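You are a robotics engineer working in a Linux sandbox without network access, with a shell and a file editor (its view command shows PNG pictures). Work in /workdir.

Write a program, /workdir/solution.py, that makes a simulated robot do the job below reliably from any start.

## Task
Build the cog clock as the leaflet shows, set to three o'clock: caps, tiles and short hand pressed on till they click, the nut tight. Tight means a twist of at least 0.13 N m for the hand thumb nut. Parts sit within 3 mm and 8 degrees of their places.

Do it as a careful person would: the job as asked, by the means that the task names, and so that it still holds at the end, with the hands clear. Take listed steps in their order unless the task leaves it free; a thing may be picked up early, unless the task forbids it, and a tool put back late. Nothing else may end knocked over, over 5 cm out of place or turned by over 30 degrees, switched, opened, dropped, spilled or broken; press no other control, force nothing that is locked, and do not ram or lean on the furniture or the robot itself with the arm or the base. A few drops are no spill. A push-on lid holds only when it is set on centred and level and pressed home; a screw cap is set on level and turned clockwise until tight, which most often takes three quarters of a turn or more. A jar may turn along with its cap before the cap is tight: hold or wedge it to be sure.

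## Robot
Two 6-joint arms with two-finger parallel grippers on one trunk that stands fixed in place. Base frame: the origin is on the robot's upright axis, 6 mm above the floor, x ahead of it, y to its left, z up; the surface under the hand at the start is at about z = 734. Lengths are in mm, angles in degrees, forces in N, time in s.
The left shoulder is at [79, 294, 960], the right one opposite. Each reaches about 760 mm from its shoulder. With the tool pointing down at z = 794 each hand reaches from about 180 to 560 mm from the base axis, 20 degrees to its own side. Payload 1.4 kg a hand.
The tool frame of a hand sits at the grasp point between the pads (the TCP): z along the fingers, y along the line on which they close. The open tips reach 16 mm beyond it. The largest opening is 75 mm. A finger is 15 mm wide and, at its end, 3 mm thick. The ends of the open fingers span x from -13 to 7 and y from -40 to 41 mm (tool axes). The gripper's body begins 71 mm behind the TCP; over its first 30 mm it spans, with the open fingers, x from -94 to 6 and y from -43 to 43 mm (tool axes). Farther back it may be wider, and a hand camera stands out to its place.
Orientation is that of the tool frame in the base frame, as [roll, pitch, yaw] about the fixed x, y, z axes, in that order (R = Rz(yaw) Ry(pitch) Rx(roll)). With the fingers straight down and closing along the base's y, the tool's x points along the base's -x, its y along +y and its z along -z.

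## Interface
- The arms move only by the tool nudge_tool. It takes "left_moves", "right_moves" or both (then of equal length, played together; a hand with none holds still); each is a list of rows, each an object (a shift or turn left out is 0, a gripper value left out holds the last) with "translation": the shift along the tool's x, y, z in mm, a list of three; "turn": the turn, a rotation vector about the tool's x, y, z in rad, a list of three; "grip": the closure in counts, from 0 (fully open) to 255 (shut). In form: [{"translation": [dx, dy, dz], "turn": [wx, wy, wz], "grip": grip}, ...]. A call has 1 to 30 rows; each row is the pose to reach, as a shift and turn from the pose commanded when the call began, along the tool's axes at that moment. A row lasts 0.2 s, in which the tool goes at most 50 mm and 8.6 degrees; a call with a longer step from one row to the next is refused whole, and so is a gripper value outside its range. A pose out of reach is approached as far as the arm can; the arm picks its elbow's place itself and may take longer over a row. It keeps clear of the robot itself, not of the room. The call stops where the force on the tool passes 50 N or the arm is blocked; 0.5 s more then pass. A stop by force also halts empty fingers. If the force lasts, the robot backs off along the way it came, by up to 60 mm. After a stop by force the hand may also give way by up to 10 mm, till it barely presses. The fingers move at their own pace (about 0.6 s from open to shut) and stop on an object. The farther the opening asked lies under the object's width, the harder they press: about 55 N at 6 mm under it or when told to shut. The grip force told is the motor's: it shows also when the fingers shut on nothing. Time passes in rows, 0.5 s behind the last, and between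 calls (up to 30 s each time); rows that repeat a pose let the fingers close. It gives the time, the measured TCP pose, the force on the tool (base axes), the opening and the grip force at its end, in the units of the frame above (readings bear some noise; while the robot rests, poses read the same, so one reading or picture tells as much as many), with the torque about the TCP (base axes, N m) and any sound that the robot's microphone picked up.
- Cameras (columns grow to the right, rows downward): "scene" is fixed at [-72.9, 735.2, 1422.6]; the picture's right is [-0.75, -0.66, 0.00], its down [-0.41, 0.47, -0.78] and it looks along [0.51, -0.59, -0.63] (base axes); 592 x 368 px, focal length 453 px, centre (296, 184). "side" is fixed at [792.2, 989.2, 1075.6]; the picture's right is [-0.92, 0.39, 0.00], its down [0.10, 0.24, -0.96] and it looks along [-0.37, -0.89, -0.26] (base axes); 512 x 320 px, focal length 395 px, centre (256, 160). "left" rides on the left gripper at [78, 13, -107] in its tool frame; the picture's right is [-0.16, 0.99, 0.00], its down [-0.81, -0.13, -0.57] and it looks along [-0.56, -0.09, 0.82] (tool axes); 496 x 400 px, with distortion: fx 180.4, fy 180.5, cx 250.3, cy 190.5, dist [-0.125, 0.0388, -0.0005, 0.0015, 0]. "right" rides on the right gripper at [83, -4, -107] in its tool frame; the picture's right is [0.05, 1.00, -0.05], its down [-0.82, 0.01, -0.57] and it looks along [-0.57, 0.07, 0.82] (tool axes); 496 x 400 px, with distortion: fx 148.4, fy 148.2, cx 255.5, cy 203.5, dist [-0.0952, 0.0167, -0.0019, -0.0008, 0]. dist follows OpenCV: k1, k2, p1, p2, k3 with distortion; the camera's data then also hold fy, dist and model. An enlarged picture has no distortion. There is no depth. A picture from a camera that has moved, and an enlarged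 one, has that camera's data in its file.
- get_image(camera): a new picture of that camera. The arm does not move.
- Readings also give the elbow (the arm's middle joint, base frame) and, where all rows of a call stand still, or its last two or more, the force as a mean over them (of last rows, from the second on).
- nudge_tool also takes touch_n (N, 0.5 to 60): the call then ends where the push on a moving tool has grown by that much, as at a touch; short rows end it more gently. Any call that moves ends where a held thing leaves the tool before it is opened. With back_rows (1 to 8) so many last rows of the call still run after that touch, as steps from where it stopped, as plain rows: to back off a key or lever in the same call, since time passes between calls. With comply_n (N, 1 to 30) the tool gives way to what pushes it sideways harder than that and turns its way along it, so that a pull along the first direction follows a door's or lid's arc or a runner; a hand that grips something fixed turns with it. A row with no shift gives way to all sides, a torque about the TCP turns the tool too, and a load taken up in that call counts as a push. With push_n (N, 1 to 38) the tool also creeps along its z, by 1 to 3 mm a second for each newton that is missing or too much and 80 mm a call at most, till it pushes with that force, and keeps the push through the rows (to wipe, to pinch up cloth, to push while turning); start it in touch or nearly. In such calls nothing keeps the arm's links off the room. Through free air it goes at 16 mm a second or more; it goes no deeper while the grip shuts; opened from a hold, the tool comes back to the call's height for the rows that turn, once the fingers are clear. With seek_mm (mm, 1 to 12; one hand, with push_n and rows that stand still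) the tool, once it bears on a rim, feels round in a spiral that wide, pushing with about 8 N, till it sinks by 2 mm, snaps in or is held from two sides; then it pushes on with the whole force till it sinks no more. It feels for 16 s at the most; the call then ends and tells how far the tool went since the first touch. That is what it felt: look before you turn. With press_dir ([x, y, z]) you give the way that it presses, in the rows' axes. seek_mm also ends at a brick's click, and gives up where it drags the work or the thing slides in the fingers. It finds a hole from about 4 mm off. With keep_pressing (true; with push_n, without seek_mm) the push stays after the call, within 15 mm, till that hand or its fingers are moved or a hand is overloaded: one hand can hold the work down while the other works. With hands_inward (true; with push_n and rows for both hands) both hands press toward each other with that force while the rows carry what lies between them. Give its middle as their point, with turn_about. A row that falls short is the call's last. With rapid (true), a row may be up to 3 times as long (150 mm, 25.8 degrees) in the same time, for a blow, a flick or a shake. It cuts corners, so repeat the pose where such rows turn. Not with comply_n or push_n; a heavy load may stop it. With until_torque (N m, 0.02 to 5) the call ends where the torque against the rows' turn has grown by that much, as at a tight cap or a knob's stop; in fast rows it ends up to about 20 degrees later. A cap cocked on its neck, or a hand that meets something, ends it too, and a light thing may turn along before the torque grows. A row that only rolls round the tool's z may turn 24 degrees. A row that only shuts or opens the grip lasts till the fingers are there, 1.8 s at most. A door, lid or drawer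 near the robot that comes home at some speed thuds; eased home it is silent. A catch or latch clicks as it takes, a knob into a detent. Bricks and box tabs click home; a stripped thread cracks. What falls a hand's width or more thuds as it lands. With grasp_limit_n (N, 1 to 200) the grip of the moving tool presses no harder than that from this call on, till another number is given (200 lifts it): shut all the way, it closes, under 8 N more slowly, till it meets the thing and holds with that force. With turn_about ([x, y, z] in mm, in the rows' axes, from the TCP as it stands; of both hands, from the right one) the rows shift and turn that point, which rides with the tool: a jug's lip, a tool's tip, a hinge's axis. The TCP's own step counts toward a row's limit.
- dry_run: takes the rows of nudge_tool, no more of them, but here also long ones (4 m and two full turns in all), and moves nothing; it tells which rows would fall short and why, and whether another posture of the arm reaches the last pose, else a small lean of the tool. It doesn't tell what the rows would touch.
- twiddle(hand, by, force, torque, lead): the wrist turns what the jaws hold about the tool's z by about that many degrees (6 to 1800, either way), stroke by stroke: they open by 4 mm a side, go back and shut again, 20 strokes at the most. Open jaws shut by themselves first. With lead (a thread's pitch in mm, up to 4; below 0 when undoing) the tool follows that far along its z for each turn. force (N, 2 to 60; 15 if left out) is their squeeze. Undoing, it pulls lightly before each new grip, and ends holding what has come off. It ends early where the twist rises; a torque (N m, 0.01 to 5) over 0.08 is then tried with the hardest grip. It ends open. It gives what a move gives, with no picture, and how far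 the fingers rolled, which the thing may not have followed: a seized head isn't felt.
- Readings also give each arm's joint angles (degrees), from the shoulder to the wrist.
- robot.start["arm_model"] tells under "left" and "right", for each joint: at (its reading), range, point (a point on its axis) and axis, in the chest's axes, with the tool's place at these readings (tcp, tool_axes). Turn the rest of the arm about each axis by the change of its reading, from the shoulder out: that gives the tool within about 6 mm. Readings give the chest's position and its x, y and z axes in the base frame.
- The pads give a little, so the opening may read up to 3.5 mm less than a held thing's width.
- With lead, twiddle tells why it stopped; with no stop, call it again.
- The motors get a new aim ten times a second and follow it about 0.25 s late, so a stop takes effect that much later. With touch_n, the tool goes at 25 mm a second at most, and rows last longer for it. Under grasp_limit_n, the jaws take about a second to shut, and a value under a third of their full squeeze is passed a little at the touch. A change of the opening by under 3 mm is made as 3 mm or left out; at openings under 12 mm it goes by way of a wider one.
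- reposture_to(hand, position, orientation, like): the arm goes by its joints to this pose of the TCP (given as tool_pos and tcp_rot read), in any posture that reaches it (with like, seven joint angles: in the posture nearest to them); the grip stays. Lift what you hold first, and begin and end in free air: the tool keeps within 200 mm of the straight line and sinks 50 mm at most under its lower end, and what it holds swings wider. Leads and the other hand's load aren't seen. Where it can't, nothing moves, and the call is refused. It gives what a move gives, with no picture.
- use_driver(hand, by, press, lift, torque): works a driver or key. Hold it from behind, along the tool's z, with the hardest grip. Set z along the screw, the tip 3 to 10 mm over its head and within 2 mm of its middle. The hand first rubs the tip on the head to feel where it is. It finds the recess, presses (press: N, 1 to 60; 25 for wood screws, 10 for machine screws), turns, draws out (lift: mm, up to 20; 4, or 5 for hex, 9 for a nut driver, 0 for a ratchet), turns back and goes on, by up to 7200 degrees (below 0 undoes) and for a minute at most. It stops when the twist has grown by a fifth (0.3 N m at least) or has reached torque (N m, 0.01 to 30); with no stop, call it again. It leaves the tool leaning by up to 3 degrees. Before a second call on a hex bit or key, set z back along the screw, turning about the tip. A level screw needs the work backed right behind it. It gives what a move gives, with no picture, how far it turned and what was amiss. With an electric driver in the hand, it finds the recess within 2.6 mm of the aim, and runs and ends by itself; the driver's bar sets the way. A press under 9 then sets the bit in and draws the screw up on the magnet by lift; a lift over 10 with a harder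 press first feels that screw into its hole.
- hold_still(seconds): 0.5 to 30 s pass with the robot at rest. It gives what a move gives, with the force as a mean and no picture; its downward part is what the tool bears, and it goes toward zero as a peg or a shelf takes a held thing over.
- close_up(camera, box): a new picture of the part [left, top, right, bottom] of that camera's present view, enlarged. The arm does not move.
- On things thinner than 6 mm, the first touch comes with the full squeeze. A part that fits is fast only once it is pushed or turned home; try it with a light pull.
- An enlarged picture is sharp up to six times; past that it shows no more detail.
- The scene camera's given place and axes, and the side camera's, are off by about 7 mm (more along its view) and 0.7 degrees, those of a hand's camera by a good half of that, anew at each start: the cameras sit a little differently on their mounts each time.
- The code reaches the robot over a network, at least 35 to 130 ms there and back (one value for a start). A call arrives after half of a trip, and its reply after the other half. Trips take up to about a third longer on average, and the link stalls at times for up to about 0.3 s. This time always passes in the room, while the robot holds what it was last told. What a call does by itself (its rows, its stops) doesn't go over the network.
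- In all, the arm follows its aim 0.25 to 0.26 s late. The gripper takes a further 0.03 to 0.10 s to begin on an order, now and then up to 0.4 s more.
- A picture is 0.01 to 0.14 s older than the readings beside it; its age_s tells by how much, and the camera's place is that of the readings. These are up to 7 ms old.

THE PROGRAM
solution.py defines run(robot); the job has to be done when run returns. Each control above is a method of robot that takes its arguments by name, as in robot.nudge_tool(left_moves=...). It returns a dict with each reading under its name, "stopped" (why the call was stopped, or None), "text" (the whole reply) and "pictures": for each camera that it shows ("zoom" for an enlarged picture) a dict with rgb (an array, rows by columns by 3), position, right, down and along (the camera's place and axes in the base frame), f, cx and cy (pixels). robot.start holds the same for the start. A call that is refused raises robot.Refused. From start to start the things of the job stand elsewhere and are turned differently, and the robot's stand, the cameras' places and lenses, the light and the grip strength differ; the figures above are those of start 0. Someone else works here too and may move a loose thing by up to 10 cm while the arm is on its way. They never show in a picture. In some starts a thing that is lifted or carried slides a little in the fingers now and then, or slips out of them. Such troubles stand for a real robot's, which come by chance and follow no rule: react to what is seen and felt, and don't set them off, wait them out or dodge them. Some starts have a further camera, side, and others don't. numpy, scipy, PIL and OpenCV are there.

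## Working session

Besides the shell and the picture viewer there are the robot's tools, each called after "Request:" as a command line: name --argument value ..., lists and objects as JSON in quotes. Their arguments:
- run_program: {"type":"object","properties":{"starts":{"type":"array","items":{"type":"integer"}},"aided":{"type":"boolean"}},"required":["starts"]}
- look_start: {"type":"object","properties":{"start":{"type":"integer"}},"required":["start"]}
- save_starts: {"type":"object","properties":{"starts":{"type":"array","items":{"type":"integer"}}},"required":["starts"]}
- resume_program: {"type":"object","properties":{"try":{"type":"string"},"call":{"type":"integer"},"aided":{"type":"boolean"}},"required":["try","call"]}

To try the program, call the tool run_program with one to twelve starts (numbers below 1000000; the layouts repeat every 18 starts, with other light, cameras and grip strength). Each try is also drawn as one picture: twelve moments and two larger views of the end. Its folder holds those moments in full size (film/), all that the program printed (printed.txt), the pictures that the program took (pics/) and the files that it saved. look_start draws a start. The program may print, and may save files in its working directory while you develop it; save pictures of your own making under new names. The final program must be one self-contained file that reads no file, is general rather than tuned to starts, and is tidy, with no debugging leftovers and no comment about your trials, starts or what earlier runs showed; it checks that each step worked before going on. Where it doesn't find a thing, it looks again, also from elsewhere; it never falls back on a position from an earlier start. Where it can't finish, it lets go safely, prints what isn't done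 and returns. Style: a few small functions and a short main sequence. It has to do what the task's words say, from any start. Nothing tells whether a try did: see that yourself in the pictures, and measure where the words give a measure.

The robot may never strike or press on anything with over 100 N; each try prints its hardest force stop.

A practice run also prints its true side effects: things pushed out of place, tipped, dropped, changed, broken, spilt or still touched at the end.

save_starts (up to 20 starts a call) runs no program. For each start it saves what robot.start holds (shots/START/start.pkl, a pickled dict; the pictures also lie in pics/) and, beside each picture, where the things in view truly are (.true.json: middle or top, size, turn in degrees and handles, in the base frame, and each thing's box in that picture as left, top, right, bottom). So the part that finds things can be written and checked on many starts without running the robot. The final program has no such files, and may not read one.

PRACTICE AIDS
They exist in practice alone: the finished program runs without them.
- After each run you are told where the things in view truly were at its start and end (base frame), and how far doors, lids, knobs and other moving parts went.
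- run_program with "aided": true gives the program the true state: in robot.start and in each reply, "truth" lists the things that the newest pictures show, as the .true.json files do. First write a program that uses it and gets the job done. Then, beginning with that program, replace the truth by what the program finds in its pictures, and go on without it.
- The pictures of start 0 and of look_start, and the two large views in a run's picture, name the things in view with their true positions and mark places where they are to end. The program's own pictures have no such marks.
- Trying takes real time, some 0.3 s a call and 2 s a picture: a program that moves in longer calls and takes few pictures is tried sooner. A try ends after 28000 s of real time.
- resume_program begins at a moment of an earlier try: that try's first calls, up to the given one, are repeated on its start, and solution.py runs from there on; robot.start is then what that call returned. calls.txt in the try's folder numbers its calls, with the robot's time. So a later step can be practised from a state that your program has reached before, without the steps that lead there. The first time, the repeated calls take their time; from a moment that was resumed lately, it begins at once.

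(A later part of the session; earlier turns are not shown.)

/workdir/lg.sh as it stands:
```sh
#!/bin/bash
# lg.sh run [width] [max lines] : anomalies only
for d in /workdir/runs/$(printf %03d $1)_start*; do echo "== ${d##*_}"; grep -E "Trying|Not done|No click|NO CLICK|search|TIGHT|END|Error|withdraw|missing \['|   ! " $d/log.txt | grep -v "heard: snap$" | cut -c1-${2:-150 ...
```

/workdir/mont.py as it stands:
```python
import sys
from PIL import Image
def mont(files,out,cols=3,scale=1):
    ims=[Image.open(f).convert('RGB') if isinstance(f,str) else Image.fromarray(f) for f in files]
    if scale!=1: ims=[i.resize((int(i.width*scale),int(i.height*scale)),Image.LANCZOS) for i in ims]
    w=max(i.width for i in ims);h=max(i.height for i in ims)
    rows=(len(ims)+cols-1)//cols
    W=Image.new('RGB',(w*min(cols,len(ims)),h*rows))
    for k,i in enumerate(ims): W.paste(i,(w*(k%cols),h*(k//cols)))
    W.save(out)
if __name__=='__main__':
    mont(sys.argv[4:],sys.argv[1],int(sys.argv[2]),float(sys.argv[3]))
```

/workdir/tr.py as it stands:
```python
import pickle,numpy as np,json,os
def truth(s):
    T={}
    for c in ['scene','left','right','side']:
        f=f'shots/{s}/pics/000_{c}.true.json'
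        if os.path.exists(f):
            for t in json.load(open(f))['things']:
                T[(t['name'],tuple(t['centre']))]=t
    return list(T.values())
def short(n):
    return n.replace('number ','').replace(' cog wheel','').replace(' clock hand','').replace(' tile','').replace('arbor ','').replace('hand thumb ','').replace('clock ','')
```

Request:
run_program --starts '[108,109,110,111,112,113,114,116,117,119,122,125]'

```text
start 108: the program ran to its end; ended at 1296 s after 875 calls; force stops 0; side effects: none; picture: runs/060_start108/film.png
truly, at the start (base frame, mm): copper cog wheel middle [356.0, 362.0, 751.0], turned 98.0 degrees; silver cog wheel middle [398.0, 511.0, 751.0], turned 24.0 degrees; teal cog wheel middle [601.0, 396.0, 751.0], turned 64.0 degrees; gold cog wheel middle [353.0, 183.0, 751.0], turned -18.0 degrees; red cog wheel middle [336.0, 463.0, 751.0], turned 99.0 degrees; blue cog wheel middle [609.0, 528.0, 751.0], turned -113.0 degrees; long clock hand middle [700.0, 146.0, 738.0], turned -111.0 degrees; arbor cap middle [373.0, -29.0, 751.0], turned -169.0 degrees; arbor cap middle [450.0, -207.0, 751.0], turned -81.0 degrees; number twelve tile middle [516.0, 4.0, 750.0], turned -74.0 degrees; number three tile middle [380.0, -74.0, 750.0], turned 6.0 degrees; number six tile middle [337.0, 64.0, 743.0], turned -107.0 degrees; number nine tile middle [533.0, -199.0, 750.0], turned 155.0 degrees; short clock hand middle [415.0, -123.0, 750.0], turned 162.0 degrees; clock panel middle [515.0, 174.0, 791.0], turned -87.0 degrees; clock board middle [501.0, 173.0, 740.0], turned -87.0 degrees
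truly, at the end (base frame, mm): copper cog wheel middle [529.0, 224.0, 780.0], turned 69.0 degrees; silver cog wheel middle [533.0, 138.0, 780.0], turned -21.0 degrees; teal cog wheel middle [457.0, 177.0, 780.0], turned 39.0 degrees; gold cog wheel middle [555.0, 182.0, 793.0], turned -14.0 degrees; red cog wheel middle [480.0, 221.0, 793.0], turned 60.0 degrees; blue cog wheel middle [484.0, 136.0, 793.0], turned -159.0 degrees; long clock hand middle [541.0, 181.0, 826.0], turned 2.0 degrees; arbor cap middle [555.0, 182.0, 805.0], turned 118.0 degrees; arbor cap middle [479.0, 221.0, 805.0], turned -138.0 degrees; arbor cap middle [483.0, 135.0, 805.0], turned -16.0 degrees; number twelve tile middle [603.0, 185.0, 778.0], turned -87.0 degrees; number three tile middle [511.0, 83.0, 778.0], turned -87.0 degrees; number six tile middle [409.0, 175.0, 778.0], turned -87.0 degrees; number nine tile middle [501.0, 277.0, 778.0], turned -88.0 degrees; short clock hand middle [507.0, 158.0, 817.0], turned -87.0 degrees; hand thumb nut middle [506.0, 180.0, 835.0], turned 175.0 degrees

start 109: the program ran to its end; ended at 1080 s after 770 calls; force stops 0; side effects: none; picture: runs/060_start109/film.png
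truly, at the start (base frame, mm): copper cog wheel middle [555.0, 480.0, 750.0], turned 67.0 degrees; silver cog wheel middle [358.0, 378.0, 750.0], turned -29.0 degrees; teal cog wheel middle [702.0, 428.0, 740.0], turned 158.0 degrees; gold cog wheel middle [320.0, 505.0, 750.0], turned 158.0 degrees; red cog wheel middle [417.0, 475.0, 750.0], turned 46.0 degrees; blue cog wheel middle [483.0, 378.0, 750.0], turned 83.0 degrees; long clock hand middle [632.0, 18.0, 749.0], turned -45.0 degrees; arbor cap middle [471.0, 7.0, 750.0], turned -25.0 degrees; arbor cap middle [477.0, -93.0, 750.0], turned 132.0 degrees; number twelve tile middle [404.0, -194.0, 749.0], turned -70.0 degrees; number three tile middle [371.0, -112.0, 749.0], turned -18.0 degrees; number six tile middle [526.0, -6.0, 749.0], turned 125.0 degrees; number nine tile middle [490.0, -159.0, 749.0], turned 141.0 degrees; short clock hand middle [337.0, -34.0, 738.0], turned -87.0 degrees; hand thumb nut middle [347.0, 121.0, 749.0], turned 161.0 degrees; clock panel middle [501.0, 167.0, 788.0], turned -85.0 degrees
truly, at the end (base frame, mm): copper cog wheel middle [510.0, 210.0, 777.0], turned 35.0 degrees; silver cog wheel middle [517.0, 130.0, 777.0], turned -67.0 degrees; teal cog wheel middle [444.0, 164.0, 777.0], turned 113.0 degrees; gold cog wheel middle [537.0, 172.0, 789.0], turned 101.0 degrees; red cog wheel middle [463.0, 206.0, 789.0], turned 0.0 degrees; blue cog wheel middle [470.0, 126.0, 789.0], turned 53.0 degrees; long clock hand middle [523.0, 170.0, 821.0], turned 4.0 degrees; arbor cap middle [536.0, 172.0, 800.0], turned -11.0 degrees; arbor cap middle [464.0, 206.0, 800.0], turned -65.0 degrees; arbor cap middle [471.0, 126.0, 800.0], turned 155.0 degrees; number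 twelve tile middle [581.0, 176.0, 776.0], turned -85.0 degrees; number three tile middle [498.0, 77.0, 776.0], turned -85.0 degrees; number six tile middle [399.0, 160.0, 776.0], turned -85.0 degrees; number nine tile middle [482.0, 258.0, 776.0], turned -85.0 degrees; short clock hand middle [492.0, 147.0, 812.0], turned -85.0 degrees; hand thumb nut middle [490.0, 168.0, 829.0], turned 108.0 degrees

start 110: the program ran to its end; ended at 1386 s after 1064 calls; force stops 0; side effects: none; picture: runs/060_start110/film.png
truly, at the start (base frame, mm): copper cog wheel middle [353.0, 133.0, 746.0], turned -133.0 degrees; silver cog wheel middle [484.0, 184.0, 748.0], turned -42.0 degrees; teal cog wheel middle [669.0, 233.0, 748.0], turned 143.0 degrees; gold cog wheel middle [404.0, 323.0, 748.0], turned 48.0 degrees; red cog wheel middle [503.0, 276.0, 748.0], turned -160.0 degrees; blue cog wheel middle [581.0, 226.0, 748.0], turned -72.0 degrees; long clock hand middle [677.0, -288.0, 746.0], turned -104.0 degrees; arbor cap middle [449.0, -298.0, 747.0], turned 0.0 degrees; arbor cap middle [565.0, -368.0, 747.0], turned -88.0 degrees; arbor cap middle [381.0, -110.0, 747.0], turned 69.0 degrees; number twelve tile middle [398.0, -287.0, 747.0], turned 51.0 degrees; number three tile middle [556.0, -414.0, 736.0], turned 116.0 degrees; number six tile middle [387.0, -161.0, 747.0], turned -32.0 degrees; number nine tile middle [385.0, -39.0, 747.0], turned 145.0 degrees; short clock hand middle [513.0, -244.0, 746.0], turned 91.0 degrees; hand thumb nut middle [508.0, -309.0, 747.0], turned 172.0 degrees
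truly, at the end (base frame, mm): copper cog wheel middle [561.0, 19.0, 776.0], turned -33.0 degrees; silver cog wheel middle [566.0, -64.0, 776.0], turned -84.0 degrees; teal cog wheel middle [491.0, -27.0, 776.0], turned 112.0 degrees; gold cog wheel middle [587.0, -21.0, 788.0], turned -1.0 degrees; red cog wheel middle [513.0, 17.0, 788.0], turned 177.0 degrees; blue cog wheel middle [518.0, -67.0, 788.0], turned -101.0 degrees; long clock hand middle [573.0, -23.0, 820.0], turned 2.0 degrees; arbor cap middle [517.0, -67.0, 799.0], turned 27.0 degrees; arbor cap middle [513.0, 17.0, 799.0], turned -55.0 degrees; arbor cap middle [587.0, -21.0, 799.0], turned 66.0 degrees; number twelve tile middle [633.0, -18.0, 774.0], turned -87.0 degrees; number three tile middle [544.0, -118.0, 774.0], turned -87.0 degrees; number six tile middle [445.0, -29.0, 774.0], turned -86.0 degrees; number nine tile middle [534.0, 71.0, 774.0], turned -87.0 degrees; short clock hand middle [540.0, -45.0, 812.0], turned -88.0 degrees; hand thumb nut middle [539.0, -24.0, 829.0], turned -13.0 degrees

start 111: the program ran to its end; ended at 1206 s after 868 calls; force stops 0; side effects: none; picture: runs/060_start111/film.png
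truly, at the start (base frame, mm): copper cog wheel middle [438.0, 325.0, 754.0], turned 136.0 degrees; silver cog wheel middle [294.0, 285.0, 754.0], turned -150.0 degrees; teal cog wheel middle [603.0, 313.0, 751.0], turned 140.0 degrees; gold cog wheel middle [349.0, 363.0, 754.0], turned -172.0 degrees; red cog wheel middle [279.0, 415.0, 754.0], turned 87.0 degrees; blue cog wheel middle [505.0, 454.0, 754.0], turned -122.0 degrees; long clock hand middle [625.0, 91.0, 742.0], turned -78.0 degrees; arbor cap middle [300.0, -101.0, 754.0], turned 22.0 degrees; arbor cap middle [276.0, 79.0, 743.0], turned 24.0 degrees; arbor cap middle [322.0, -165.0, 754.0], turned 63.0 degrees; number twelve tile middle [440.0, -244.0, 749.0], turned 116.0 degrees; number three tile middle [326.0, -215.0, 753.0], turned 33.0 degrees; number six tile middle [310.0, -69.0, 753.0], turned 83.0 degrees; number nine tile middle [272.0, 28.0, 743.0], turned 11.0 degrees; short clock hand middle [411.0, -69.0, 753.0], turned -102.0 degrees; hand thumb nut middle [467.0, -136.0, 753.0], turned -20.0 degrees
truly, at the end (base frame, mm): copper cog wheel middle [471.0, 166.0, 781.0], turned 120.0 degrees; silver cog wheel middle [472.0, 87.0, 781.0], turned -150.0 degrees; teal cog wheel middle [403.0, 126.0, 781.0], turned 108.0 degrees; gold cog wheel middle [494.0, 127.0, 793.0], turned 156.0 degrees; red cog wheel middle [425.0, 166.0, 793.0], turned 6.0 degrees; blue cog wheel middle [426.0, 86.0, 793.0], turned -168.0 degrees; long clock hand middle [481.0, 126.0, 824.0], turned -1.0 degrees; arbor cap middle [425.0, 166.0, 804.0], turned 58.0 degrees; arbor cap middle [495.0, 126.0, 804.0], turned -72.0 degrees; arbor cap middle [425.0, 86.0, 804.0], turned 93.0 degrees; number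 twelve tile middle [539.0, 126.0, 779.0], turned -90.0 degrees; number three tile middle [449.0, 36.0, 779.0], turned -90.0 degrees; number six tile middle [358.0, 126.0, 779.0], turned -90.0 degrees; number nine tile middle [448.0, 217.0, 779.0], turned -90.0 degrees; short clock hand middle [448.0, 106.0, 816.0], turned -90.0 degrees; hand thumb nut middle [448.0, 126.0, 832.0], turned 3.0 degrees

start 112: the program ran to its end; ended at 1195 s after 844 calls; force stops 0; side effects: none; picture: runs/060_start112/film.png
truly, at the start (base frame, mm): copper cog wheel middle [284.0, 198.0, 759.0], turned -7.0 degrees; silver cog wheel middle [461.0, 314.0, 760.0], turned -56.0 degrees; teal cog wheel middle [576.0, 400.0, 757.0], turned -21.0 degrees; gold cog wheel middle [431.0, 240.0, 760.0], turned 98.0 degrees; red cog wheel middle [433.0, 421.0, 756.0], turned 88.0 degrees; blue cog wheel middle [534.0, 305.0, 760.0], turned 34.0 degrees; long clock hand middle [507.0, -265.0, 758.0], turned -23.0 degrees; arbor cap middle [382.0, -219.0, 759.0], turned 50.0 degrees; arbor cap middle [267.0, -160.0, 759.0], turned -123.0 degrees; arbor cap middle [272.0, 47.0, 759.0], turned -126.0 degrees; number twelve tile middle [286.0, 87.0, 759.0], turned -51.0 degrees; number three tile middle [284.0, -268.0, 759.0], turned 143.0 degrees; number six tile middle [409.0, -322.0, 754.0], turned 87.0 degrees; number nine tile middle [354.0, -102.0, 759.0], turned 109.0 degrees; short clock hand middle [317.0, -314.0, 758.0], turned -80.0 degrees; hand thumb nut middle [257.0, -223.0, 759.0], turned 139.0 degrees
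truly, at the end (base frame, mm): copper cog wheel middle [460.0, 86.0, 788.0], turned 36.0 degrees; silver cog wheel middle [452.0, 1.0, 788.0], turned -96.0 degrees; teal cog wheel middle [383.0, 51.0, 788.0], turned -98.0 degrees; gold cog wheel middle [480.0, 41.0, 801.0], turned 73.0 degrees; red cog wheel middle [411.0, 91.0, 801.0], turned -2.0 degrees; blue cog wheel middle [402.0, 7.0, 801.0], turned -12.0 degrees; long clock hand middle [466.0, 42.0, 834.0], turned -7.0 degrees; arbor cap middle [411.0, 91.0, 813.0], turned 81.0 degrees; arbor cap middle [403.0, 6.0, 813.0], turned -106.0 degrees; arbor cap middle [480.0, 41.0, 813.0], turned -95.0 degrees; number twelve tile middle [527.0, 36.0, 786.0], turned -96.0 degrees; number three tile middle [422.0, -50.0, 786.0], turned -96.0 degrees; number six tile middle [335.0, 56.0, 786.0], turned -96.0 degrees; number nine tile middle [441.0, 142.0, 786.0], turned -96.0 degrees; short clock hand middle [429.0, 24.0, 825.0], turned -95.0 degrees; hand thumb nut middle [431.0, 46.0, 843.0], turned 163.0 degrees

start 113: the program ran to its end; ended at 1177 s after 818 calls; force stops 0; side effects: none; picture: runs/060_start113/film.png
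truly, at the start (base frame, mm): copper cog wheel middle [253.0, 161.0, 760.0], turned 84.0 degrees; silver cog wheel middle [457.0, 330.0, 764.0], turned -25.0 degrees; teal cog wheel middle [615.0, 230.0, 753.0], turned -37.0 degrees; gold cog wheel middle [265.0, 232.0, 761.0], turned -6.0 degrees; red cog wheel middle [318.0, 299.0, 764.0], turned -94.0 degrees; blue cog wheel middle [439.0, 215.0, 764.0], turned -19.0 degrees; long clock hand middle [555.0, -276.0, 759.0], turned 6.0 degrees; arbor cap middle [303.0, -324.0, 764.0], turned -131.0 degrees; arbor cap middle [255.0, -162.0, 764.0], turned -170.0 degrees; arbor cap middle [345.0, -339.0, 764.0], turned -2.0 degrees; number twelve tile middle [204.0, -363.0, 753.0], turned 102.0 degrees; number three tile middle [307.0, -249.0, 763.0], turned 180.0 degrees; number six tile middle [263.0, -210.0, 763.0], turned 95.0 degrees; number nine tile middle [336.0, -279.0, 763.0], turned 174.0 degrees; short clock hand middle [352.0, -166.0, 763.0], turned -5.0 degrees; hand thumb nut middle [254.0, -289.0, 763.0], turned -8.0 degrees
truly, at the end (base frame, mm): copper cog wheel middle [434.0, 25.0, 791.0], turned -179.0 degrees; silver cog wheel middle [425.0, -56.0, 791.0], turned -71.0 degrees; teal cog wheel middle [360.0, -9.0, 791.0], turned -77.0 degrees; gold cog wheel middle [453.0, -18.0, 803.0], turned 130.0 degrees; red cog wheel middle [388.0, 29.0, 803.0], turned -132.0 degrees; blue cog wheel middle [379.0, -51.0, 803.0], turned -48.0 degrees; long clock hand middle [439.0, -17.0, 834.0], turned -8.0 degrees; arbor cap middle [379.0, -51.0, 814.0], turned -124.0 degrees; arbor cap middle [453.0, -18.0, 814.0], turned 165.0 degrees; arbor cap middle [388.0, 29.0, 814.0], turned 41.0 degrees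; number twelve tile middle [497.0, -22.0, 790.0], turned -96.0 degrees; number three tile middle [397.0, -104.0, 790.0], turned -96.0 degrees; number six tile middle [316.0, -4.0, 790.0], turned -96.0 degrees; number nine tile middle [416.0, 78.0, 790.0], turned -96.0 degrees; short clock hand middle [405.0, -33.0, 826.0], turned -95.0 degrees; hand thumb nut middle [407.0, -13.0, 843.0], turned -53.0 degrees

start 114: the program ran to its end; ended at 1113 s after 780 calls; force stops 0; side effects: none; picture: runs/060_start114/film.png
truly, at the start (base frame, mm): copper cog wheel middle [345.0, 302.0, 765.0], turned -170.0 degrees; silver cog wheel middle [534.0, 346.0, 765.0], turned -102.0 degrees; teal cog wheel middle [613.0, 391.0, 765.0], turned -92.0 degrees; gold cog wheel middle [472.0, 288.0, 765.0], turned 10.0 degrees; red cog wheel middle [524.0, 430.0, 765.0], turned -119.0 degrees; blue cog wheel middle [367.0, 497.0, 765.0], turned 11.0 degrees; long clock hand middle [565.0, -89.0, 764.0], turned 121.0 degrees; arbor cap middle [465.0, -159.0, 765.0], turned 167.0 degrees; arbor cap middle [305.0, -35.0, 754.0], turned 150.0 degrees; arbor cap middle [304.0, 15.0, 757.0], turned -82.0 degrees; number twelve tile middle [410.0, -182.0, 765.0], turned 127.0 degrees; number three tile middle [300.0, -77.0, 754.0], turned -34.0 degrees; number six tile middle [350.0, -238.0, 765.0], turned 42.0 degrees; number nine tile middle [393.0, -229.0, 765.0], turned 130.0 degrees; short clock hand middle [476.0, -88.0, 764.0], turned 28.0 degrees; hand thumb nut middle [368.0, -82.0, 765.0], turned -173.0 degrees
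truly, at the end (base frame, mm): copper cog wheel middle [500.0, 171.0, 794.0], turned 173.0 degrees; silver cog wheel middle [499.0, 87.0, 794.0], turned -133.0 degrees; teal cog wheel middle [426.0, 130.0, 794.0], turned -127.0 degrees; gold cog wheel middle [525.0, 129.0, 807.0], turned -7.0 degrees; red cog wheel middle [451.0, 172.0, 807.0], turned -151.0 degrees; blue cog wheel middle [450.0, 87.0, 807.0], turned -43.0 degrees; long clock hand middle [510.0, 128.0, 840.0], turned -2.0 degrees; arbor cap middle [450.0, 87.0, 818.0], turned -165.0 degrees; arbor cap middle [451.0, 172.0, 818.0], turned 131.0 degrees; arbor cap middle [524.0, 128.0, 818.0], turned 133.0 degrees; number twelve tile middle [571.0, 128.0, 792.0], turned -91.0 degrees; number three tile middle [474.0, 33.0, 792.0], turned -91.0 degrees; number six tile middle [379.0, 130.0, 792.0], turned -90.0 degrees; number nine tile middle [477.0, 225.0, 792.0], turned -91.0 degrees; short clock hand middle [475.0, 107.0, 831.0], turned -91.0 degrees; hand thumb nut middle [475.0, 129.0, 848.0], turned 145.0 degrees

start 116: the program ran to its end; ended at 1416 s after 986 calls; force stops 0; side effects: none; picture: runs/060_start116/film.png
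truly, at the start (base frame, mm): copper cog wheel middle [344.0, 132.0, 744.0], turned 7.0 degrees; silver cog wheel middle [574.0, 438.0, 748.0], turned 150.0 degrees; teal cog wheel middle [644.0, 266.0, 748.0], turned 64.0 degrees; gold cog wheel middle [502.0, 250.0, 748.0], turned -104.0 degrees; red cog wheel middle [382.0, 319.0, 748.0], turned -104.0 degrees; blue cog wheel middle [588.0, 371.0, 748.0], turned 142.0 degrees; long clock hand middle [677.0, -134.0, 749.0], turned -167.0 degrees; arbor cap middle [390.0, -55.0, 748.0], turned -114.0 degrees; number twelve tile middle [443.0, -252.0, 747.0], turned 114.0 degrees; number three tile middle [551.0, -111.0, 747.0], turned 116.0 degrees; number nine tile middle [509.0, -146.0, 747.0], turned -6.0 degrees; short clock hand middle [379.0, -148.0, 747.0], turned 151.0 degrees; clock panel middle [530.0, 81.0, 787.0], turned -84.0 degrees; clock board middle [515.0, 80.0, 737.0], turned -84.0 degrees
truly, at the end (base frame, mm): copper cog wheel middle [540.0, 123.0, 776.0], turned 42.0 degrees; silver cog wheel middle [548.0, 39.0, 776.0], turned 107.0 degrees; teal cog wheel middle [472.0, 74.0, 776.0], turned 42.0 degrees; gold cog wheel middle [568.0, 84.0, 789.0], turned -114.0 degrees; red cog wheel middle [492.0, 118.0, 789.0], turned -127.0 degrees; blue cog wheel middle [501.0, 34.0, 789.0], turned 102.0 degrees; long clock hand middle [554.0, 82.0, 821.0], turned 5.0 degrees; arbor cap middle [500.0, 34.0, 800.0], turned 173.0 degrees; arbor cap middle [492.0, 118.0, 800.0], turned -146.0 degrees; arbor cap middle [568.0, 83.0, 800.0], turned -92.0 degrees; number twelve tile middle [615.0, 88.0, 775.0], turned -84.0 degrees; number three tile middle [530.0, -16.0, 775.0], turned -84.0 degrees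; number six tile middle [426.0, 69.0, 775.0], turned -84.0 degrees; number nine tile middle [511.0, 173.0, 775.0], turned -84.0 degrees; short clock hand middle [522.0, 57.0, 813.0], turned -85.0 degrees; hand thumb nut middle [520.0, 78.0, 830.0], turned 141.0 degrees

start 117: the program ran to its end; ended at 1142 s after 828 calls; force stops 0; side effects: none; picture: runs/060_start117/film.png
truly, at the start (base frame, mm): copper cog wheel middle [246.0, 302.0, 754.0], turned 107.0 degrees; silver cog wheel middle [468.0, 410.0, 756.0], turned -18.0 degrees; teal cog wheel middle [581.0, 270.0, 752.0], turned -52.0 degrees; gold cog wheel middle [314.0, 369.0, 756.0], turned 89.0 degrees; red cog wheel middle [400.0, 249.0, 756.0], turned 109.0 degrees; blue cog wheel middle [450.0, 324.0, 756.0], turned -69.0 degrees; long clock hand middle [595.0, -153.0, 754.0], turned 24.0 degrees; arbor cap middle [303.0, 43.0, 756.0], turned -107.0 degrees; arbor cap middle [365.0, -56.0, 756.0], turned 81.0 degrees; number twelve tile middle [400.0, -269.0, 755.0], turned -36.0 degrees; number three tile middle [292.0, -8.0, 755.0], turned -105.0 degrees; number six tile middle [427.0, -308.0, 751.0], turned 82.0 degrees; number nine tile middle [339.0, -269.0, 755.0], turned 104.0 degrees; short clock hand middle [458.0, -87.0, 755.0], turned 51.0 degrees; hand thumb nut middle [368.0, -135.0, 755.0], turned 143.0 degrees; clock panel middle [445.0, 74.0, 795.0], turned -85.0 degrees
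truly, at the end (base frame, mm): copper cog wheel middle [461.0, 123.0, 784.0], turned 131.0 degrees; silver cog wheel middle [460.0, 39.0, 784.0], turned -67.0 degrees; teal cog wheel middle [388.0, 81.0, 784.0], turned -85.0 degrees; gold cog wheel middle [485.0, 81.0, 796.0], turned 30.0 degrees; red cog wheel middle [413.0, 123.0, 796.0], turned 83.0 degrees; blue cog wheel middle [412.0, 39.0, 796.0], turned -114.0 degrees; long clock hand middle [470.0, 80.0, 829.0], turned -2.0 degrees; arbor cap middle [412.0, 40.0, 808.0], turned 128.0 degrees; arbor cap middle [485.0, 81.0, 808.0], turned 8.0 degrees; arbor cap middle [413.0, 123.0, 808.0], turned 93.0 degrees; number twelve tile middle [531.0, 80.0, 782.0], turned -91.0 degrees; number three tile middle [436.0, -13.0, 782.0], turned -90.0 degrees; number six tile middle [342.0, 82.0, 782.0], turned -91.0 degrees; number nine tile middle [437.0, 176.0, 782.0], turned -91.0 degrees; short clock hand middle [436.0, 60.0, 820.0], turned -91.0 degrees; hand thumb nut middle [437.0, 81.0, 837.0], turned -72.0 degrees

start 119: the program ran to its end; ended at 1213 s after 862 calls; force stops 0; side effects: none; picture: runs/060_start119/film.png
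truly, at the start (base frame, mm): copper cog wheel middle [564.0, 444.0, 753.0], turned 103.0 degrees; silver cog wheel middle [492.0, 387.0, 753.0], turned -83.0 degrees; teal cog wheel middle [350.0, 289.0, 753.0], turned -80.0 degrees; gold cog wheel middle [394.0, 490.0, 749.0], turned -44.0 degrees; red cog wheel middle [337.0, 208.0, 748.0], turned -40.0 degrees; blue cog wheel middle [606.0, 334.0, 753.0], turned 82.0 degrees; long clock hand middle [630.0, 0.0, 751.0], turned -127.0 degrees; arbor cap middle [382.0, -118.0, 742.0], turned -136.0 degrees; arbor cap middle [385.0, 90.0, 753.0], turned -126.0 degrees; number twelve tile middle [464.0, -97.0, 752.0], turned 142.0 degrees; number three tile middle [538.0, -59.0, 752.0], turned 65.0 degrees; number six tile middle [474.0, -260.0, 741.0], turned 174.0 degrees; number nine tile middle [401.0, -264.0, 741.0], turned 99.0 degrees; clock panel middle [537.0, 134.0, 793.0], turned -83.0 degrees; clock board middle [522.0, 133.0, 742.0], turned -83.0 degrees
truly, at the end (base frame, mm): copper cog wheel middle [547.0, 179.0, 781.0], turned 72.0 degrees; silver cog wheel middle [555.0, 96.0, 781.0], turned -115.0 degrees; teal cog wheel middle [479.0, 130.0, 781.0], turned -72.0 degrees; gold cog wheel middle [575.0, 140.0, 794.0], turned -138.0 degrees; red cog wheel middle [499.0, 174.0, 794.0], turned -30.0 degrees; blue cog wheel middle [507.0, 91.0, 794.0], turned 47.0 degrees; long clock hand middle [560.0, 138.0, 826.0], turned 4.0 degrees; arbor cap middle [499.0, 175.0, 805.0], turned 70.0 degrees; arbor cap middle [507.0, 91.0, 805.0], turned -164.0 degrees; arbor cap middle [575.0, 140.0, 805.0], turned -116.0 degrees; number twelve tile middle [621.0, 145.0, 780.0], turned -85.0 degrees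; number three tile middle [536.0, 41.0, 780.0], turned -85.0 degrees; number six tile middle [432.0, 126.0, 780.0], turned -85.0 degrees; number nine tile middle [518.0, 230.0, 780.0], turned -85.0 degrees; short clock hand middle [529.0, 114.0, 818.0], turned -85.0 degrees; hand thumb nut middle [527.0, 135.0, 835.0], turned 167.0 degrees

start 122: the program ran to its end; ended at 1299 s after 1028 calls; force stops 0; side effects: none; picture: runs/060_start122/film.png
truly, at the start (base frame, mm): copper cog wheel middle [516.0, 353.0, 765.0], turned -136.0 degrees; silver cog wheel middle [411.0, 388.0, 765.0], turned -19.0 degrees; teal cog wheel middle [705.0, 320.0, 761.0], turned -27.0 degrees; gold cog wheel middle [643.0, 397.0, 765.0], turned 110.0 degrees; red cog wheel middle [407.0, 295.0, 765.0], turned 173.0 degrees; blue cog wheel middle [532.0, 450.0, 765.0], turned 79.0 degrees; long clock hand middle [685.0, -57.0, 763.0], turned 44.0 degrees; arbor cap middle [603.0, -123.0, 765.0], turned -154.0 degrees; arbor cap middle [364.0, -180.0, 755.0], turned -99.0 degrees; number twelve tile middle [429.0, -233.0, 764.0], turned -166.0 degrees; number three tile middle [435.0, -80.0, 764.0], turned -28.0 degrees; number six tile middle [419.0, -170.0, 764.0], turned -95.0 degrees; number nine tile middle [360.0, -249.0, 754.0], turned 76.0 degrees; short clock hand middle [364.0, -122.0, 764.0], turned 172.0 degrees; hand thumb nut middle [545.0, -67.0, 764.0], turned -179.0 degrees; clock panel middle [547.0, 125.0, 805.0], turned -90.0 degrees
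truly, at the end (base frame, mm): copper cog wheel middle [568.0, 171.0, 794.0], turned -160.0 degrees; silver cog wheel middle [563.0, 86.0, 794.0], turned -57.0 degrees; teal cog wheel middle [492.0, 132.0, 794.0], turned -64.0 degrees; gold cog wheel middle [589.0, 127.0, 807.0], turned 88.0 degrees; red cog wheel middle [519.0, 173.0, 807.0], turned 159.0 degrees; blue cog wheel middle [514.0, 88.0, 807.0], turned 33.0 degrees; long clock hand middle [575.0, 128.0, 840.0], turned -3.0 degrees; arbor cap middle [518.0, 173.0, 818.0], turned -63.0 degrees; arbor cap middle [590.0, 127.0, 818.0], turned -116.0 degrees; arbor cap middle [514.0, 88.0, 818.0], turned -111.0 degrees; number twelve tile middle [637.0, 124.0, 792.0], turned -93.0 degrees; number three tile middle [536.0, 33.0, 792.0], turned -93.0 degrees; number six tile middle [444.0, 134.0, 792.0], turned -93.0 degrees; number nine tile middle [546.0, 226.0, 792.0], turned -93.0 degrees; short clock hand middle [540.0, 108.0, 831.0], turned -93.0 degrees; hand thumb nut middle [541.0, 129.0, 849.0], turned -90.0 degrees

start 125: the program ran to its end; ended at 1163 s after 831 calls; force stops 0; side effects: none; picture: runs/060_start125/film.png
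truly, at the start (base frame, mm): copper cog wheel middle [407.0, 492.0, 755.0], turned -49.0 degrees; silver cog wheel middle [491.0, 409.0, 755.0], turned 37.0 degrees; teal cog wheel middle [678.0, 176.0, 744.0], turned -84.0 degrees; gold cog wheel middle [314.0, 172.0, 750.0], turned -172.0 degrees; red cog wheel middle [315.0, 441.0, 755.0], turned 92.0 degrees; blue cog wheel middle [348.0, 310.0, 755.0], turned 95.0 degrees; long clock hand middle [636.0, -12.0, 753.0], turned -54.0 degrees; arbor cap middle [349.0, -92.0, 743.0], turned 90.0 degrees; arbor cap middle [538.0, -182.0, 754.0], turned -177.0 degrees; number twelve tile middle [454.0, -134.0, 754.0], turned 107.0 degrees; number three tile middle [425.0, 17.0, 754.0], turned -145.0 degrees; number six tile middle [406.0, -156.0, 754.0], turned -98.0 degrees; number nine tile middle [386.0, -75.0, 754.0], turned -37.0 degrees; short clock hand middle [503.0, -34.0, 753.0], turned -146.0 degrees; hand thumb nut middle [397.0, -203.0, 754.0], turned -71.0 degrees; clock panel middle [503.0, 163.0, 792.0], turned -84.0 degrees
truly, at the end (base frame, mm): copper cog wheel middle [517.0, 206.0, 782.0], turned -93.0 degrees; silver cog wheel middle [521.0, 126.0, 782.0], turned -9.0 degrees; teal cog wheel middle [450.0, 162.0, 782.0], turned -97.0 degrees; gold cog wheel middle [542.0, 167.0, 794.0], turned -153.0 degrees; red cog wheel middle [471.0, 204.0, 794.0], turned 45.0 degrees; blue cog wheel middle [475.0, 124.0, 794.0], turned 63.0 degrees; long clock hand middle [528.0, 166.0, 824.0], turned 2.0 degrees; arbor cap middle [542.0, 167.0, 804.0], turned 34.0 degrees; arbor cap middle [475.0, 124.0, 804.0], turned 80.0 degrees; arbor cap middle [471.0, 204.0, 804.0], turned -152.0 degrees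; number twelve tile middle [586.0, 169.0, 780.0], turned -87.0 degrees; number three tile middle [500.0, 74.0, 780.0], turned -87.0 degrees; number six tile middle [405.0, 160.0, 780.0], turned -87.0 degrees; number nine tile middle [491.0, 255.0, 780.0], turned -87.0 degrees; short clock hand middle [497.0, 144.0, 816.0], turned -87.0 degrees; hand thumb nut middle [496.0, 165.0, 833.0], turned 178.0 degrees
```

```bash
cd /workdir; ./lg.sh 60 140 7; grep -H DRAG runs/060*/log.txt | cut -c1-150; cp -r src src_060
```

```text
== start108
 175 c114 p72 surveyed [-380. -153.  380.  146.] missing ['tile VI']
 600 c387 p176  search tile VI None
1288 c868 p306    ! nudge_tool left hand out of reach, approached as far as the arm can: row 1 (row 1: the arm can't take that pose from thi
1290 c872 p308 TIGHT 108 base 6 sd 2.5 -3 1 0 1 2 0 6 11 20 32 34 43 panel [-7.4  1.3 -0.6]
1296 c875 p308 END real 1913 s, in calls 1497, cpu 207 rss 192 panel moved [-7.3  1.2 -0.5]
== start109
 707 c478 p202 Trying again: the fingers have missed the short hand.
 707 c478 p202  search short hand [341.1 -17.8 740.4]
1076 c769 p270 TIGHT 93 base 6 sd 2.3 1 -2 -1 -1 -1 1 2 20 32 32 24 41 panel [-2.8 -0.   0.1]
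1080 c770 p270 END real 1645 s, in calls 1320, cpu 136 rss 192 panel moved [-2.8 -1.7 -0.2]
== start110
 439 c289 p157 Trying again: the gold cog does not go onto its pin.
1381 c1063 p350 TIGHT 114 base 11 sd 2.4 -2 1 -4 1 3 15 23 28 40 19 23 45 panel [-0.4  3.4 -0.8]
1386 c1064 p350 END real 2175 s, in calls 1758, cpu 207 rss 193 panel moved [-1.6  3.8 -0.5]
== start111
 166 c123 p83 surveyed [-359. -164.  359.  150.] missing ['teal cog', 'tile XII']
 166 c123 p83  search teal cog None
1201 c867 p335 TIGHT 107 base 5 sd 2.4 2 -1 -1 4 3 5 10 21 26 34 39 49 panel [-2.6  1.7 -2.1]
1206 c868 p335 END real 1861 s, in calls 1428, cpu 194 rss 192 panel moved [-3.7  1.6 -2. ]
== start112
 170 c121 p81 surveyed [-363. -159.  365.  149.] missing ['teal cog', 'tile VI']
 170 c121 p81  search teal cog None
1190 c843 p328 TIGHT 105 base 5 sd 2.4 2 0 1 2 -2 -3 14 17 29 38 35 37 panel [ 0.7  5.2 -0.5]
1195 c844 p328 END real 1986 s, in calls 1555, cpu 190 rss 192 panel moved [-1.3  1.5 -0.3]
== start113
 186 c123 p81 surveyed [-359. -154.  359.  140.] missing ['tile XII']
 600 c403 p201  search tile XII None
 642 c425 p209  search tile XII [ 467.7 -274.1  774.8]
1167 c811 p292    ! nudge_tool right hand out of reach, approached as far as the arm can: row 1 (row 1: the arm can't take that pose from th
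1170 c815 p294 TIGHT 107 base 5 sd 2.0 -4 -1 0 -1 -1 -1 0 20 28 36 37 43 panel [-4.9 -3.3 -0.4]
1176 c818 p294 END real 1831 s, in calls 1444, cpu 175 rss 192 panel moved [-5.2 -3.5 -0.6]
== start114
 427 c292 p154 Trying again: the cap at 12 is hard to make out.
1109 c779 p273 TIGHT 93 base 6 sd 2.4 3 -4 -4 -4 1 0 16 22 27 39 51 58 panel [-1.9  1.3 -0.2]
1113 c780 p273 END real 1575 s, in calls 1261, cpu 137 rss 193 panel moved [-2.  -0.4 -0.6]
== start116
 164 c116 p76 surveyed [-376. -155.  379.  144.] missing ['tile VI']
 393 c263 p143  search cap at 4 [ 493.  -298.9  747.8]
 590 c389 p190  search tile VI [ 569.5 -308.4  745.8]
 614 c402 p193 Trying again: the fingers have missed the tile VI.
 614 c402 p193  search tile VI [ 571.  -312.1  743.8]
   ... 4 more
1411 c985 p328 TIGHT 100 base 8 sd 1.9 -2 -1 1 3 -1 -1 11 16 23 30 32 44 panel [-0.1 -5.1 -0.1]
1416 c986 p328 END real 2067 s, in calls 1650, cpu 204 rss 192 panel moved [ 1.2 -1.3 -0.1]
== start117
 150 c112 p72 surveyed [-373. -160.  373.  149.] missing ['tile VI']
 518 c373 p176  search tile VI None
 537 c383 p181  search tile VI [ 422.7 -303.7  752.8]
1138 c827 p285 TIGHT 118 base 7 sd 2.2 0 2 -2 -4 -4 0 2 18 24 33 34 41 panel [-5.8  6.3 -5.5]
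1142 c828 p285 END real 1749 s, in calls 1382, cpu 157 rss 192 panel moved [-9.   1.6 -5.6]
== start119
1208 c861 p286 TIGHT 107 base 9 sd 2.4 2 1 -1 2 3 2 5 10 24 33 28 43 panel [-2.2  1.7 -1.2]
1213 c862 p286 END real 1721 s, in calls 1385, cpu 154 rss 192 panel moved [-2.4 -6.6 -1.4]
== start122
 762 c526 p225 Trying again: the long hand does not sit right in the fingers.
1294 c1027 p309 TIGHT 119 base 7 sd 2.4 0 2 -3 1 0 0 4 28 25 38 47 51 panel [-5.3 10.2 -3.1]
1299 c1028 p309 END real 1819 s, in calls 1445, cpu 167 rss 193 panel moved [-4.8  9.6 -2.8]
== start125
 162 c120 p78  search teal cog [688.1 152.7 747.8]
 396 c287 p157  search cap at 8 [ 521.1 -192.2  755.8]
 459 c328 p170  search cap at 12 [ 534.5 -201.3  755.8]
1158 c830 p298 TIGHT 96 base 5 sd 2.1 -1 3 -1 3 1 -5 7 7 37 38 39 46 panel [-3.8  1.2 -3.7]
1163 c831 p298 END real 1743 s, in calls 1354, cpu 169 rss 192 panel moved [-3.1  2.5 -3.5]
```

```bash
cd /workdir && grep -A4 "PART long" runs/060_start108/log.txt | cut -c1-140; echo; grep -A10 "PART short" runs/060_start109/log.txt | grep -v '  no \[' | cut -c1-140; echo; awk '/PART gold/,/PART cap at 4/' runs/060_start110/log.txt | cut -c1-130; echo;  awk '/PART tile VI/,/PART tile III/' runs/060_start116/log.txt | grep -v creep| cut -c1-130 | head -50
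```

```text
 878 c545 p241 PART long hand
 878 c545 p241  plan left lean 50/50 j4 40 STAGED cost 8.2
 885 c547 p242   id long hand [720. 173.] z-10.3 tilt 1 ( long hand 0.46 long hand 0.46 )
 888 c549 p242   creep [-0.4  0.5  1. ] 1 [-0.3  0.6 -0.5] F [-10.8   0.8   2.6]
 892 c552 p243   held 0.29 0.29 0.31 vis 1.0 open 17.0/7.6 16.7/51.5 [-0.1  0.2 -0.1  4.  -0.5  2.4]

 691 c467 p201 PART short hand
 691 c467 p201  plan left lean 10/10 j4 92 direct cost 2.4
 697 c470 p202   id short hand [341. -18.] z-12.1 tilt 0 ( short hand 0.54 short hand 0.54 )
 702 c475 p202   creep [-1.3  2.5  4.3] 4 [-2.2  2.1  3.3] F [-4.2  3.7 18.9]
 707 c478 p202 Trying again: the fingers have missed the short hand.
 707 c478 p202  search short hand [341.1 -17.8 740.4]
 717 c482 p204   id short hand [339.  -9.] z-14.5 tilt 0 ( short hand 0.62 long hand 0.26 )
 717 c482 p204  plan left lean 5/5 j4 91 direct cost 6.0
 726 c485 p205   id short hand [342. -12.] z-12.0 tilt 0 ( short hand 0.56 short hand 0.56 )
 730 c488 p205   creep [-1.9  0.7  1.3] 2 [-0.3  0.2 -0.3] F [-4.2  3.7  1.4]
 733 c491 p206   held 0.42 0.42 0.42 vis 1.0 open 15.0/10.8 14.3/53.6 [ 0.   0.2 -0.1  0.3  0.1  1.3]

 372 c252 p135 PART gold cog
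 372 c252 p135  plan left lean 35/34 j4 142 direct cost 0.1
 378 c254 p136   id gold cog [408. 330.] z-3.6 tilt 0 ( gold cog 0.42 gold cog 0.42 )
 381 c256 p136   creep [-1.6  0.2  0.1] 1 [-0.4  0.2  0. ] F [-2.3 -0.3  4. ]
 385 c259 p137   held 0.31 0.31 0.25 vis 1.0 open 16.6/15.1 16.2/55.0 [-1.5  0.6 -0.9 -1.   0.7 -0.3]
 385 c259 p137   seatcost 2.2 j4 50
 390 c262 p139   seat 0.29 0.39 [ 3.5  1.9 25.8  0.6 -0.7  0.4] F [ 0.8 -0.6  2.2]
 394 c265 p141   seat 0.32 0.37 [-4.5 -1.  19.9 -0.2  1.1  0.5] F [-5.7  3.2  5.1]
 400 c268 p143   seat 0.27 0.36 [-4.6 -1.1 19.9 -0.   1.8  0.1] F [-4.9  3.1  5.4]
 406 c271 p145   seat 0.27 0.36 [-3.3 -1.2 19.8 -0.1  1.8  0.2] F [-5.2  2.7  4.9]
 412 c274 p147   seat 0.29 0.37 [-2.1 -0.8 19.7 -0.6  1.7  0.7] F [-8.1  5.5  4.5]
 417 c277 p149   seat 0.29 0.37 [-5.7  0.5 19.9 -0.4  1.7  0.4] F [ 5.1 -1.8  7.6]
 424 c280 p151   seat 0.32 0.38 [ 3.1  0.5 20.3 -0.1 -0.3 -0.1] F [ 6.7 -4.4 -1.2]
 428 c283 p153   seat 0.31 0.36 [ 3.7  0.  17.9 -0.   0.  -0. ] F [-0.8  0.6  8.8]
 434 c286 p155   seat 0.34 0.38 [ 2.6  0.3 18.6 -0.4 -1.1 -0.1] F [-4.4  2.2 11.7]
 439 c289 p157   seat 0.34 0.38 [ 2.5  0.1 18.4 -0.2 -1.4 -0.3] F [-8.4  4.3 13.5]
 439 c289 p157 Trying again: the gold cog does not go onto its pin.
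 449 c293 p157  set down gold cog [413.8 109.7 748.5]
 449 c293 p157  plan right lean 35/35 j4 87 direct cost 0.1
 460 c296 p158   id gold cog [416. 111.] z+1.2 tilt 1 ( gold cog 0.43 gold cog 0.42 )
 464 c298 p158   creep [ 0.5 -1.6  0.6] 1 [-0.5  0.8 -0.2] F [-3.3 -4.3  2.9]
 468 c301 p159   held 0.32 0.32 0.36 vis 1.0 open 15.8/14.2 15.8/56.6 [-0.8 -0.5 -0.4 -0.4  0.3 -1. ]
 468 c301 p159   seatcost 2.0 j4 56
 472 c304 p161   seat 0.35 0.43 [ 1.6  0.8 27.2  0.6 -0.5 -0.6] F [-0.1 -0.1  2.8]
 476 c307 p163   seat 0.40 0.39 [ 1.8  1.1 11.5  0.  -0.4  0. ] F [1.5 1.7 2.1]
 480 c310 p165   seat 0.39 0.39 [ 1.7  1.   6.7  0.2 -0.3  0.2] F [-1.6 -2.4  1. ]
 484 c313 p167   seat 0.40 0.38 [ 0.7  0.9  0.4  0.3 -0.2  0.3] F [-4.2 -3.5  3.5]
 488 c317 p169   confirm 0.43 [0.2 0.4 0.2] tilt 0 
 488 c317 p169 PART cap at 4

 581 c386 p189 PART tile VI
 581 c386 p189  plan right lean 40/17 j4 76 STAGED cost 2.2
 590 c389 p190   no [ 569. -308.  746.] ( tile VI 0.31 tile VI 0.30 )
 590 c389 p190  search tile VI [ 569.5 -308.4  745.8]
 596 c393 p192   id tile VI [ 579. -309.] z-9.7 tilt 35 ( tile VI 0.49 tile VI 0.46 )
 596 c393 p192  plan right lean 40/16 j4 71 STAGED cost 2.1
 604 c396 p193   id tile VI [ 571. -310.] z-12.8 tilt 33 ( tile VI 0.33 tile VI 0.25 )
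 614 c402 p193 Trying again: the fingers have missed the tile VI.
 614 c402 p193  search tile VI [ 571.  -312.1  743.8]
 619 c406 p195   id tile VI [ 594. -315.] z-8.1 tilt 0 ( tile VI 0.67 tile III 0.32 )
 619 c406 p195  plan right lean 20/20 j4 61 STAGED cost 4.1
 623 c409 p196   id tile VI [ 586. -315.] z-12.3 tilt 0 ( tile VI 0.66 tile VI 0.66 )
 634 c417 p196 Trying again: the fingers have missed the tile VI.
 634 c417 p196  search tile VI [ 586.1 -314.8  738.4]
 638 c421 p198   id tile VI [ 586. -312.] z-9.5 tilt 0 ( tile VI 0.64 tile III 0.34 )
 638 c421 p198  plan right lean 10/10 j4 34 direct cost 4.8
 644 c424 p199   id tile VI [ 597. -313.] z-8.4 tilt 0 ( tile VI 0.64 tile VI 0.64 )
 656 c434 p200   held 0.16 0.57 vis 1.0 open 22.4/13.1 22.1/55.9 [ 3.3 -0.1  2.8 -0.9  0.1  1.3]
 656 c434 p200   seatcost 2.7 j4 39
 661 c437 p202   panel 0.38 [ 3.3  5.8 -0.3]
 661 c437 p202   seat 0.57 0.38 [-3.1 -6.7 16.1  0.2  0.9  1.3] F [-5.8 -5.3 -0.4]
 665 c440 p204   seat 0.60 0.37 [-2.  -4.1  6.7  0.2  0.6  1. ] F [ 3.7  3.9 11.7]
 671 c443 p206   seat 0.60 0.38 [-1.6 -2.8  6.8  0.1  0.6  0.6] F [ 3.6  3.6 11.2]
 676 c444 p206    ! nudge_tool heard: snap
 677 c445 p206   press [] clicked
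 679 c449 p208   confirm 0.69 [-0.2 -0.5  0.3] tilt 0 yaw 0.1
 679 c449 p208 PART tile III
```

```bash
cd /workdir && ls runs/*/leaflet.png | wc -l; python - <<'P'
from lib import *
ims=[]
for f in sorted(glob.glob('runs/060*/leaflet.png')+glob.glob('runs/055*/leaflet.png')):
    im=cv2.imread(f)[...,::-1].copy(); h,w=im.shape[:2]
    im=cv2.resize(im,(480,360),interpolation=cv2.INTER_AREA); cv2.putText(im,f.split('start')[1].split('/')[0],(4,20),0,.7,(255,255,0),2); ims.append(im)
mont(ims[:12],'v/a.png',4,1); mont(ims[12:],'v/b.png',4,1)
P
```

```text
41
```

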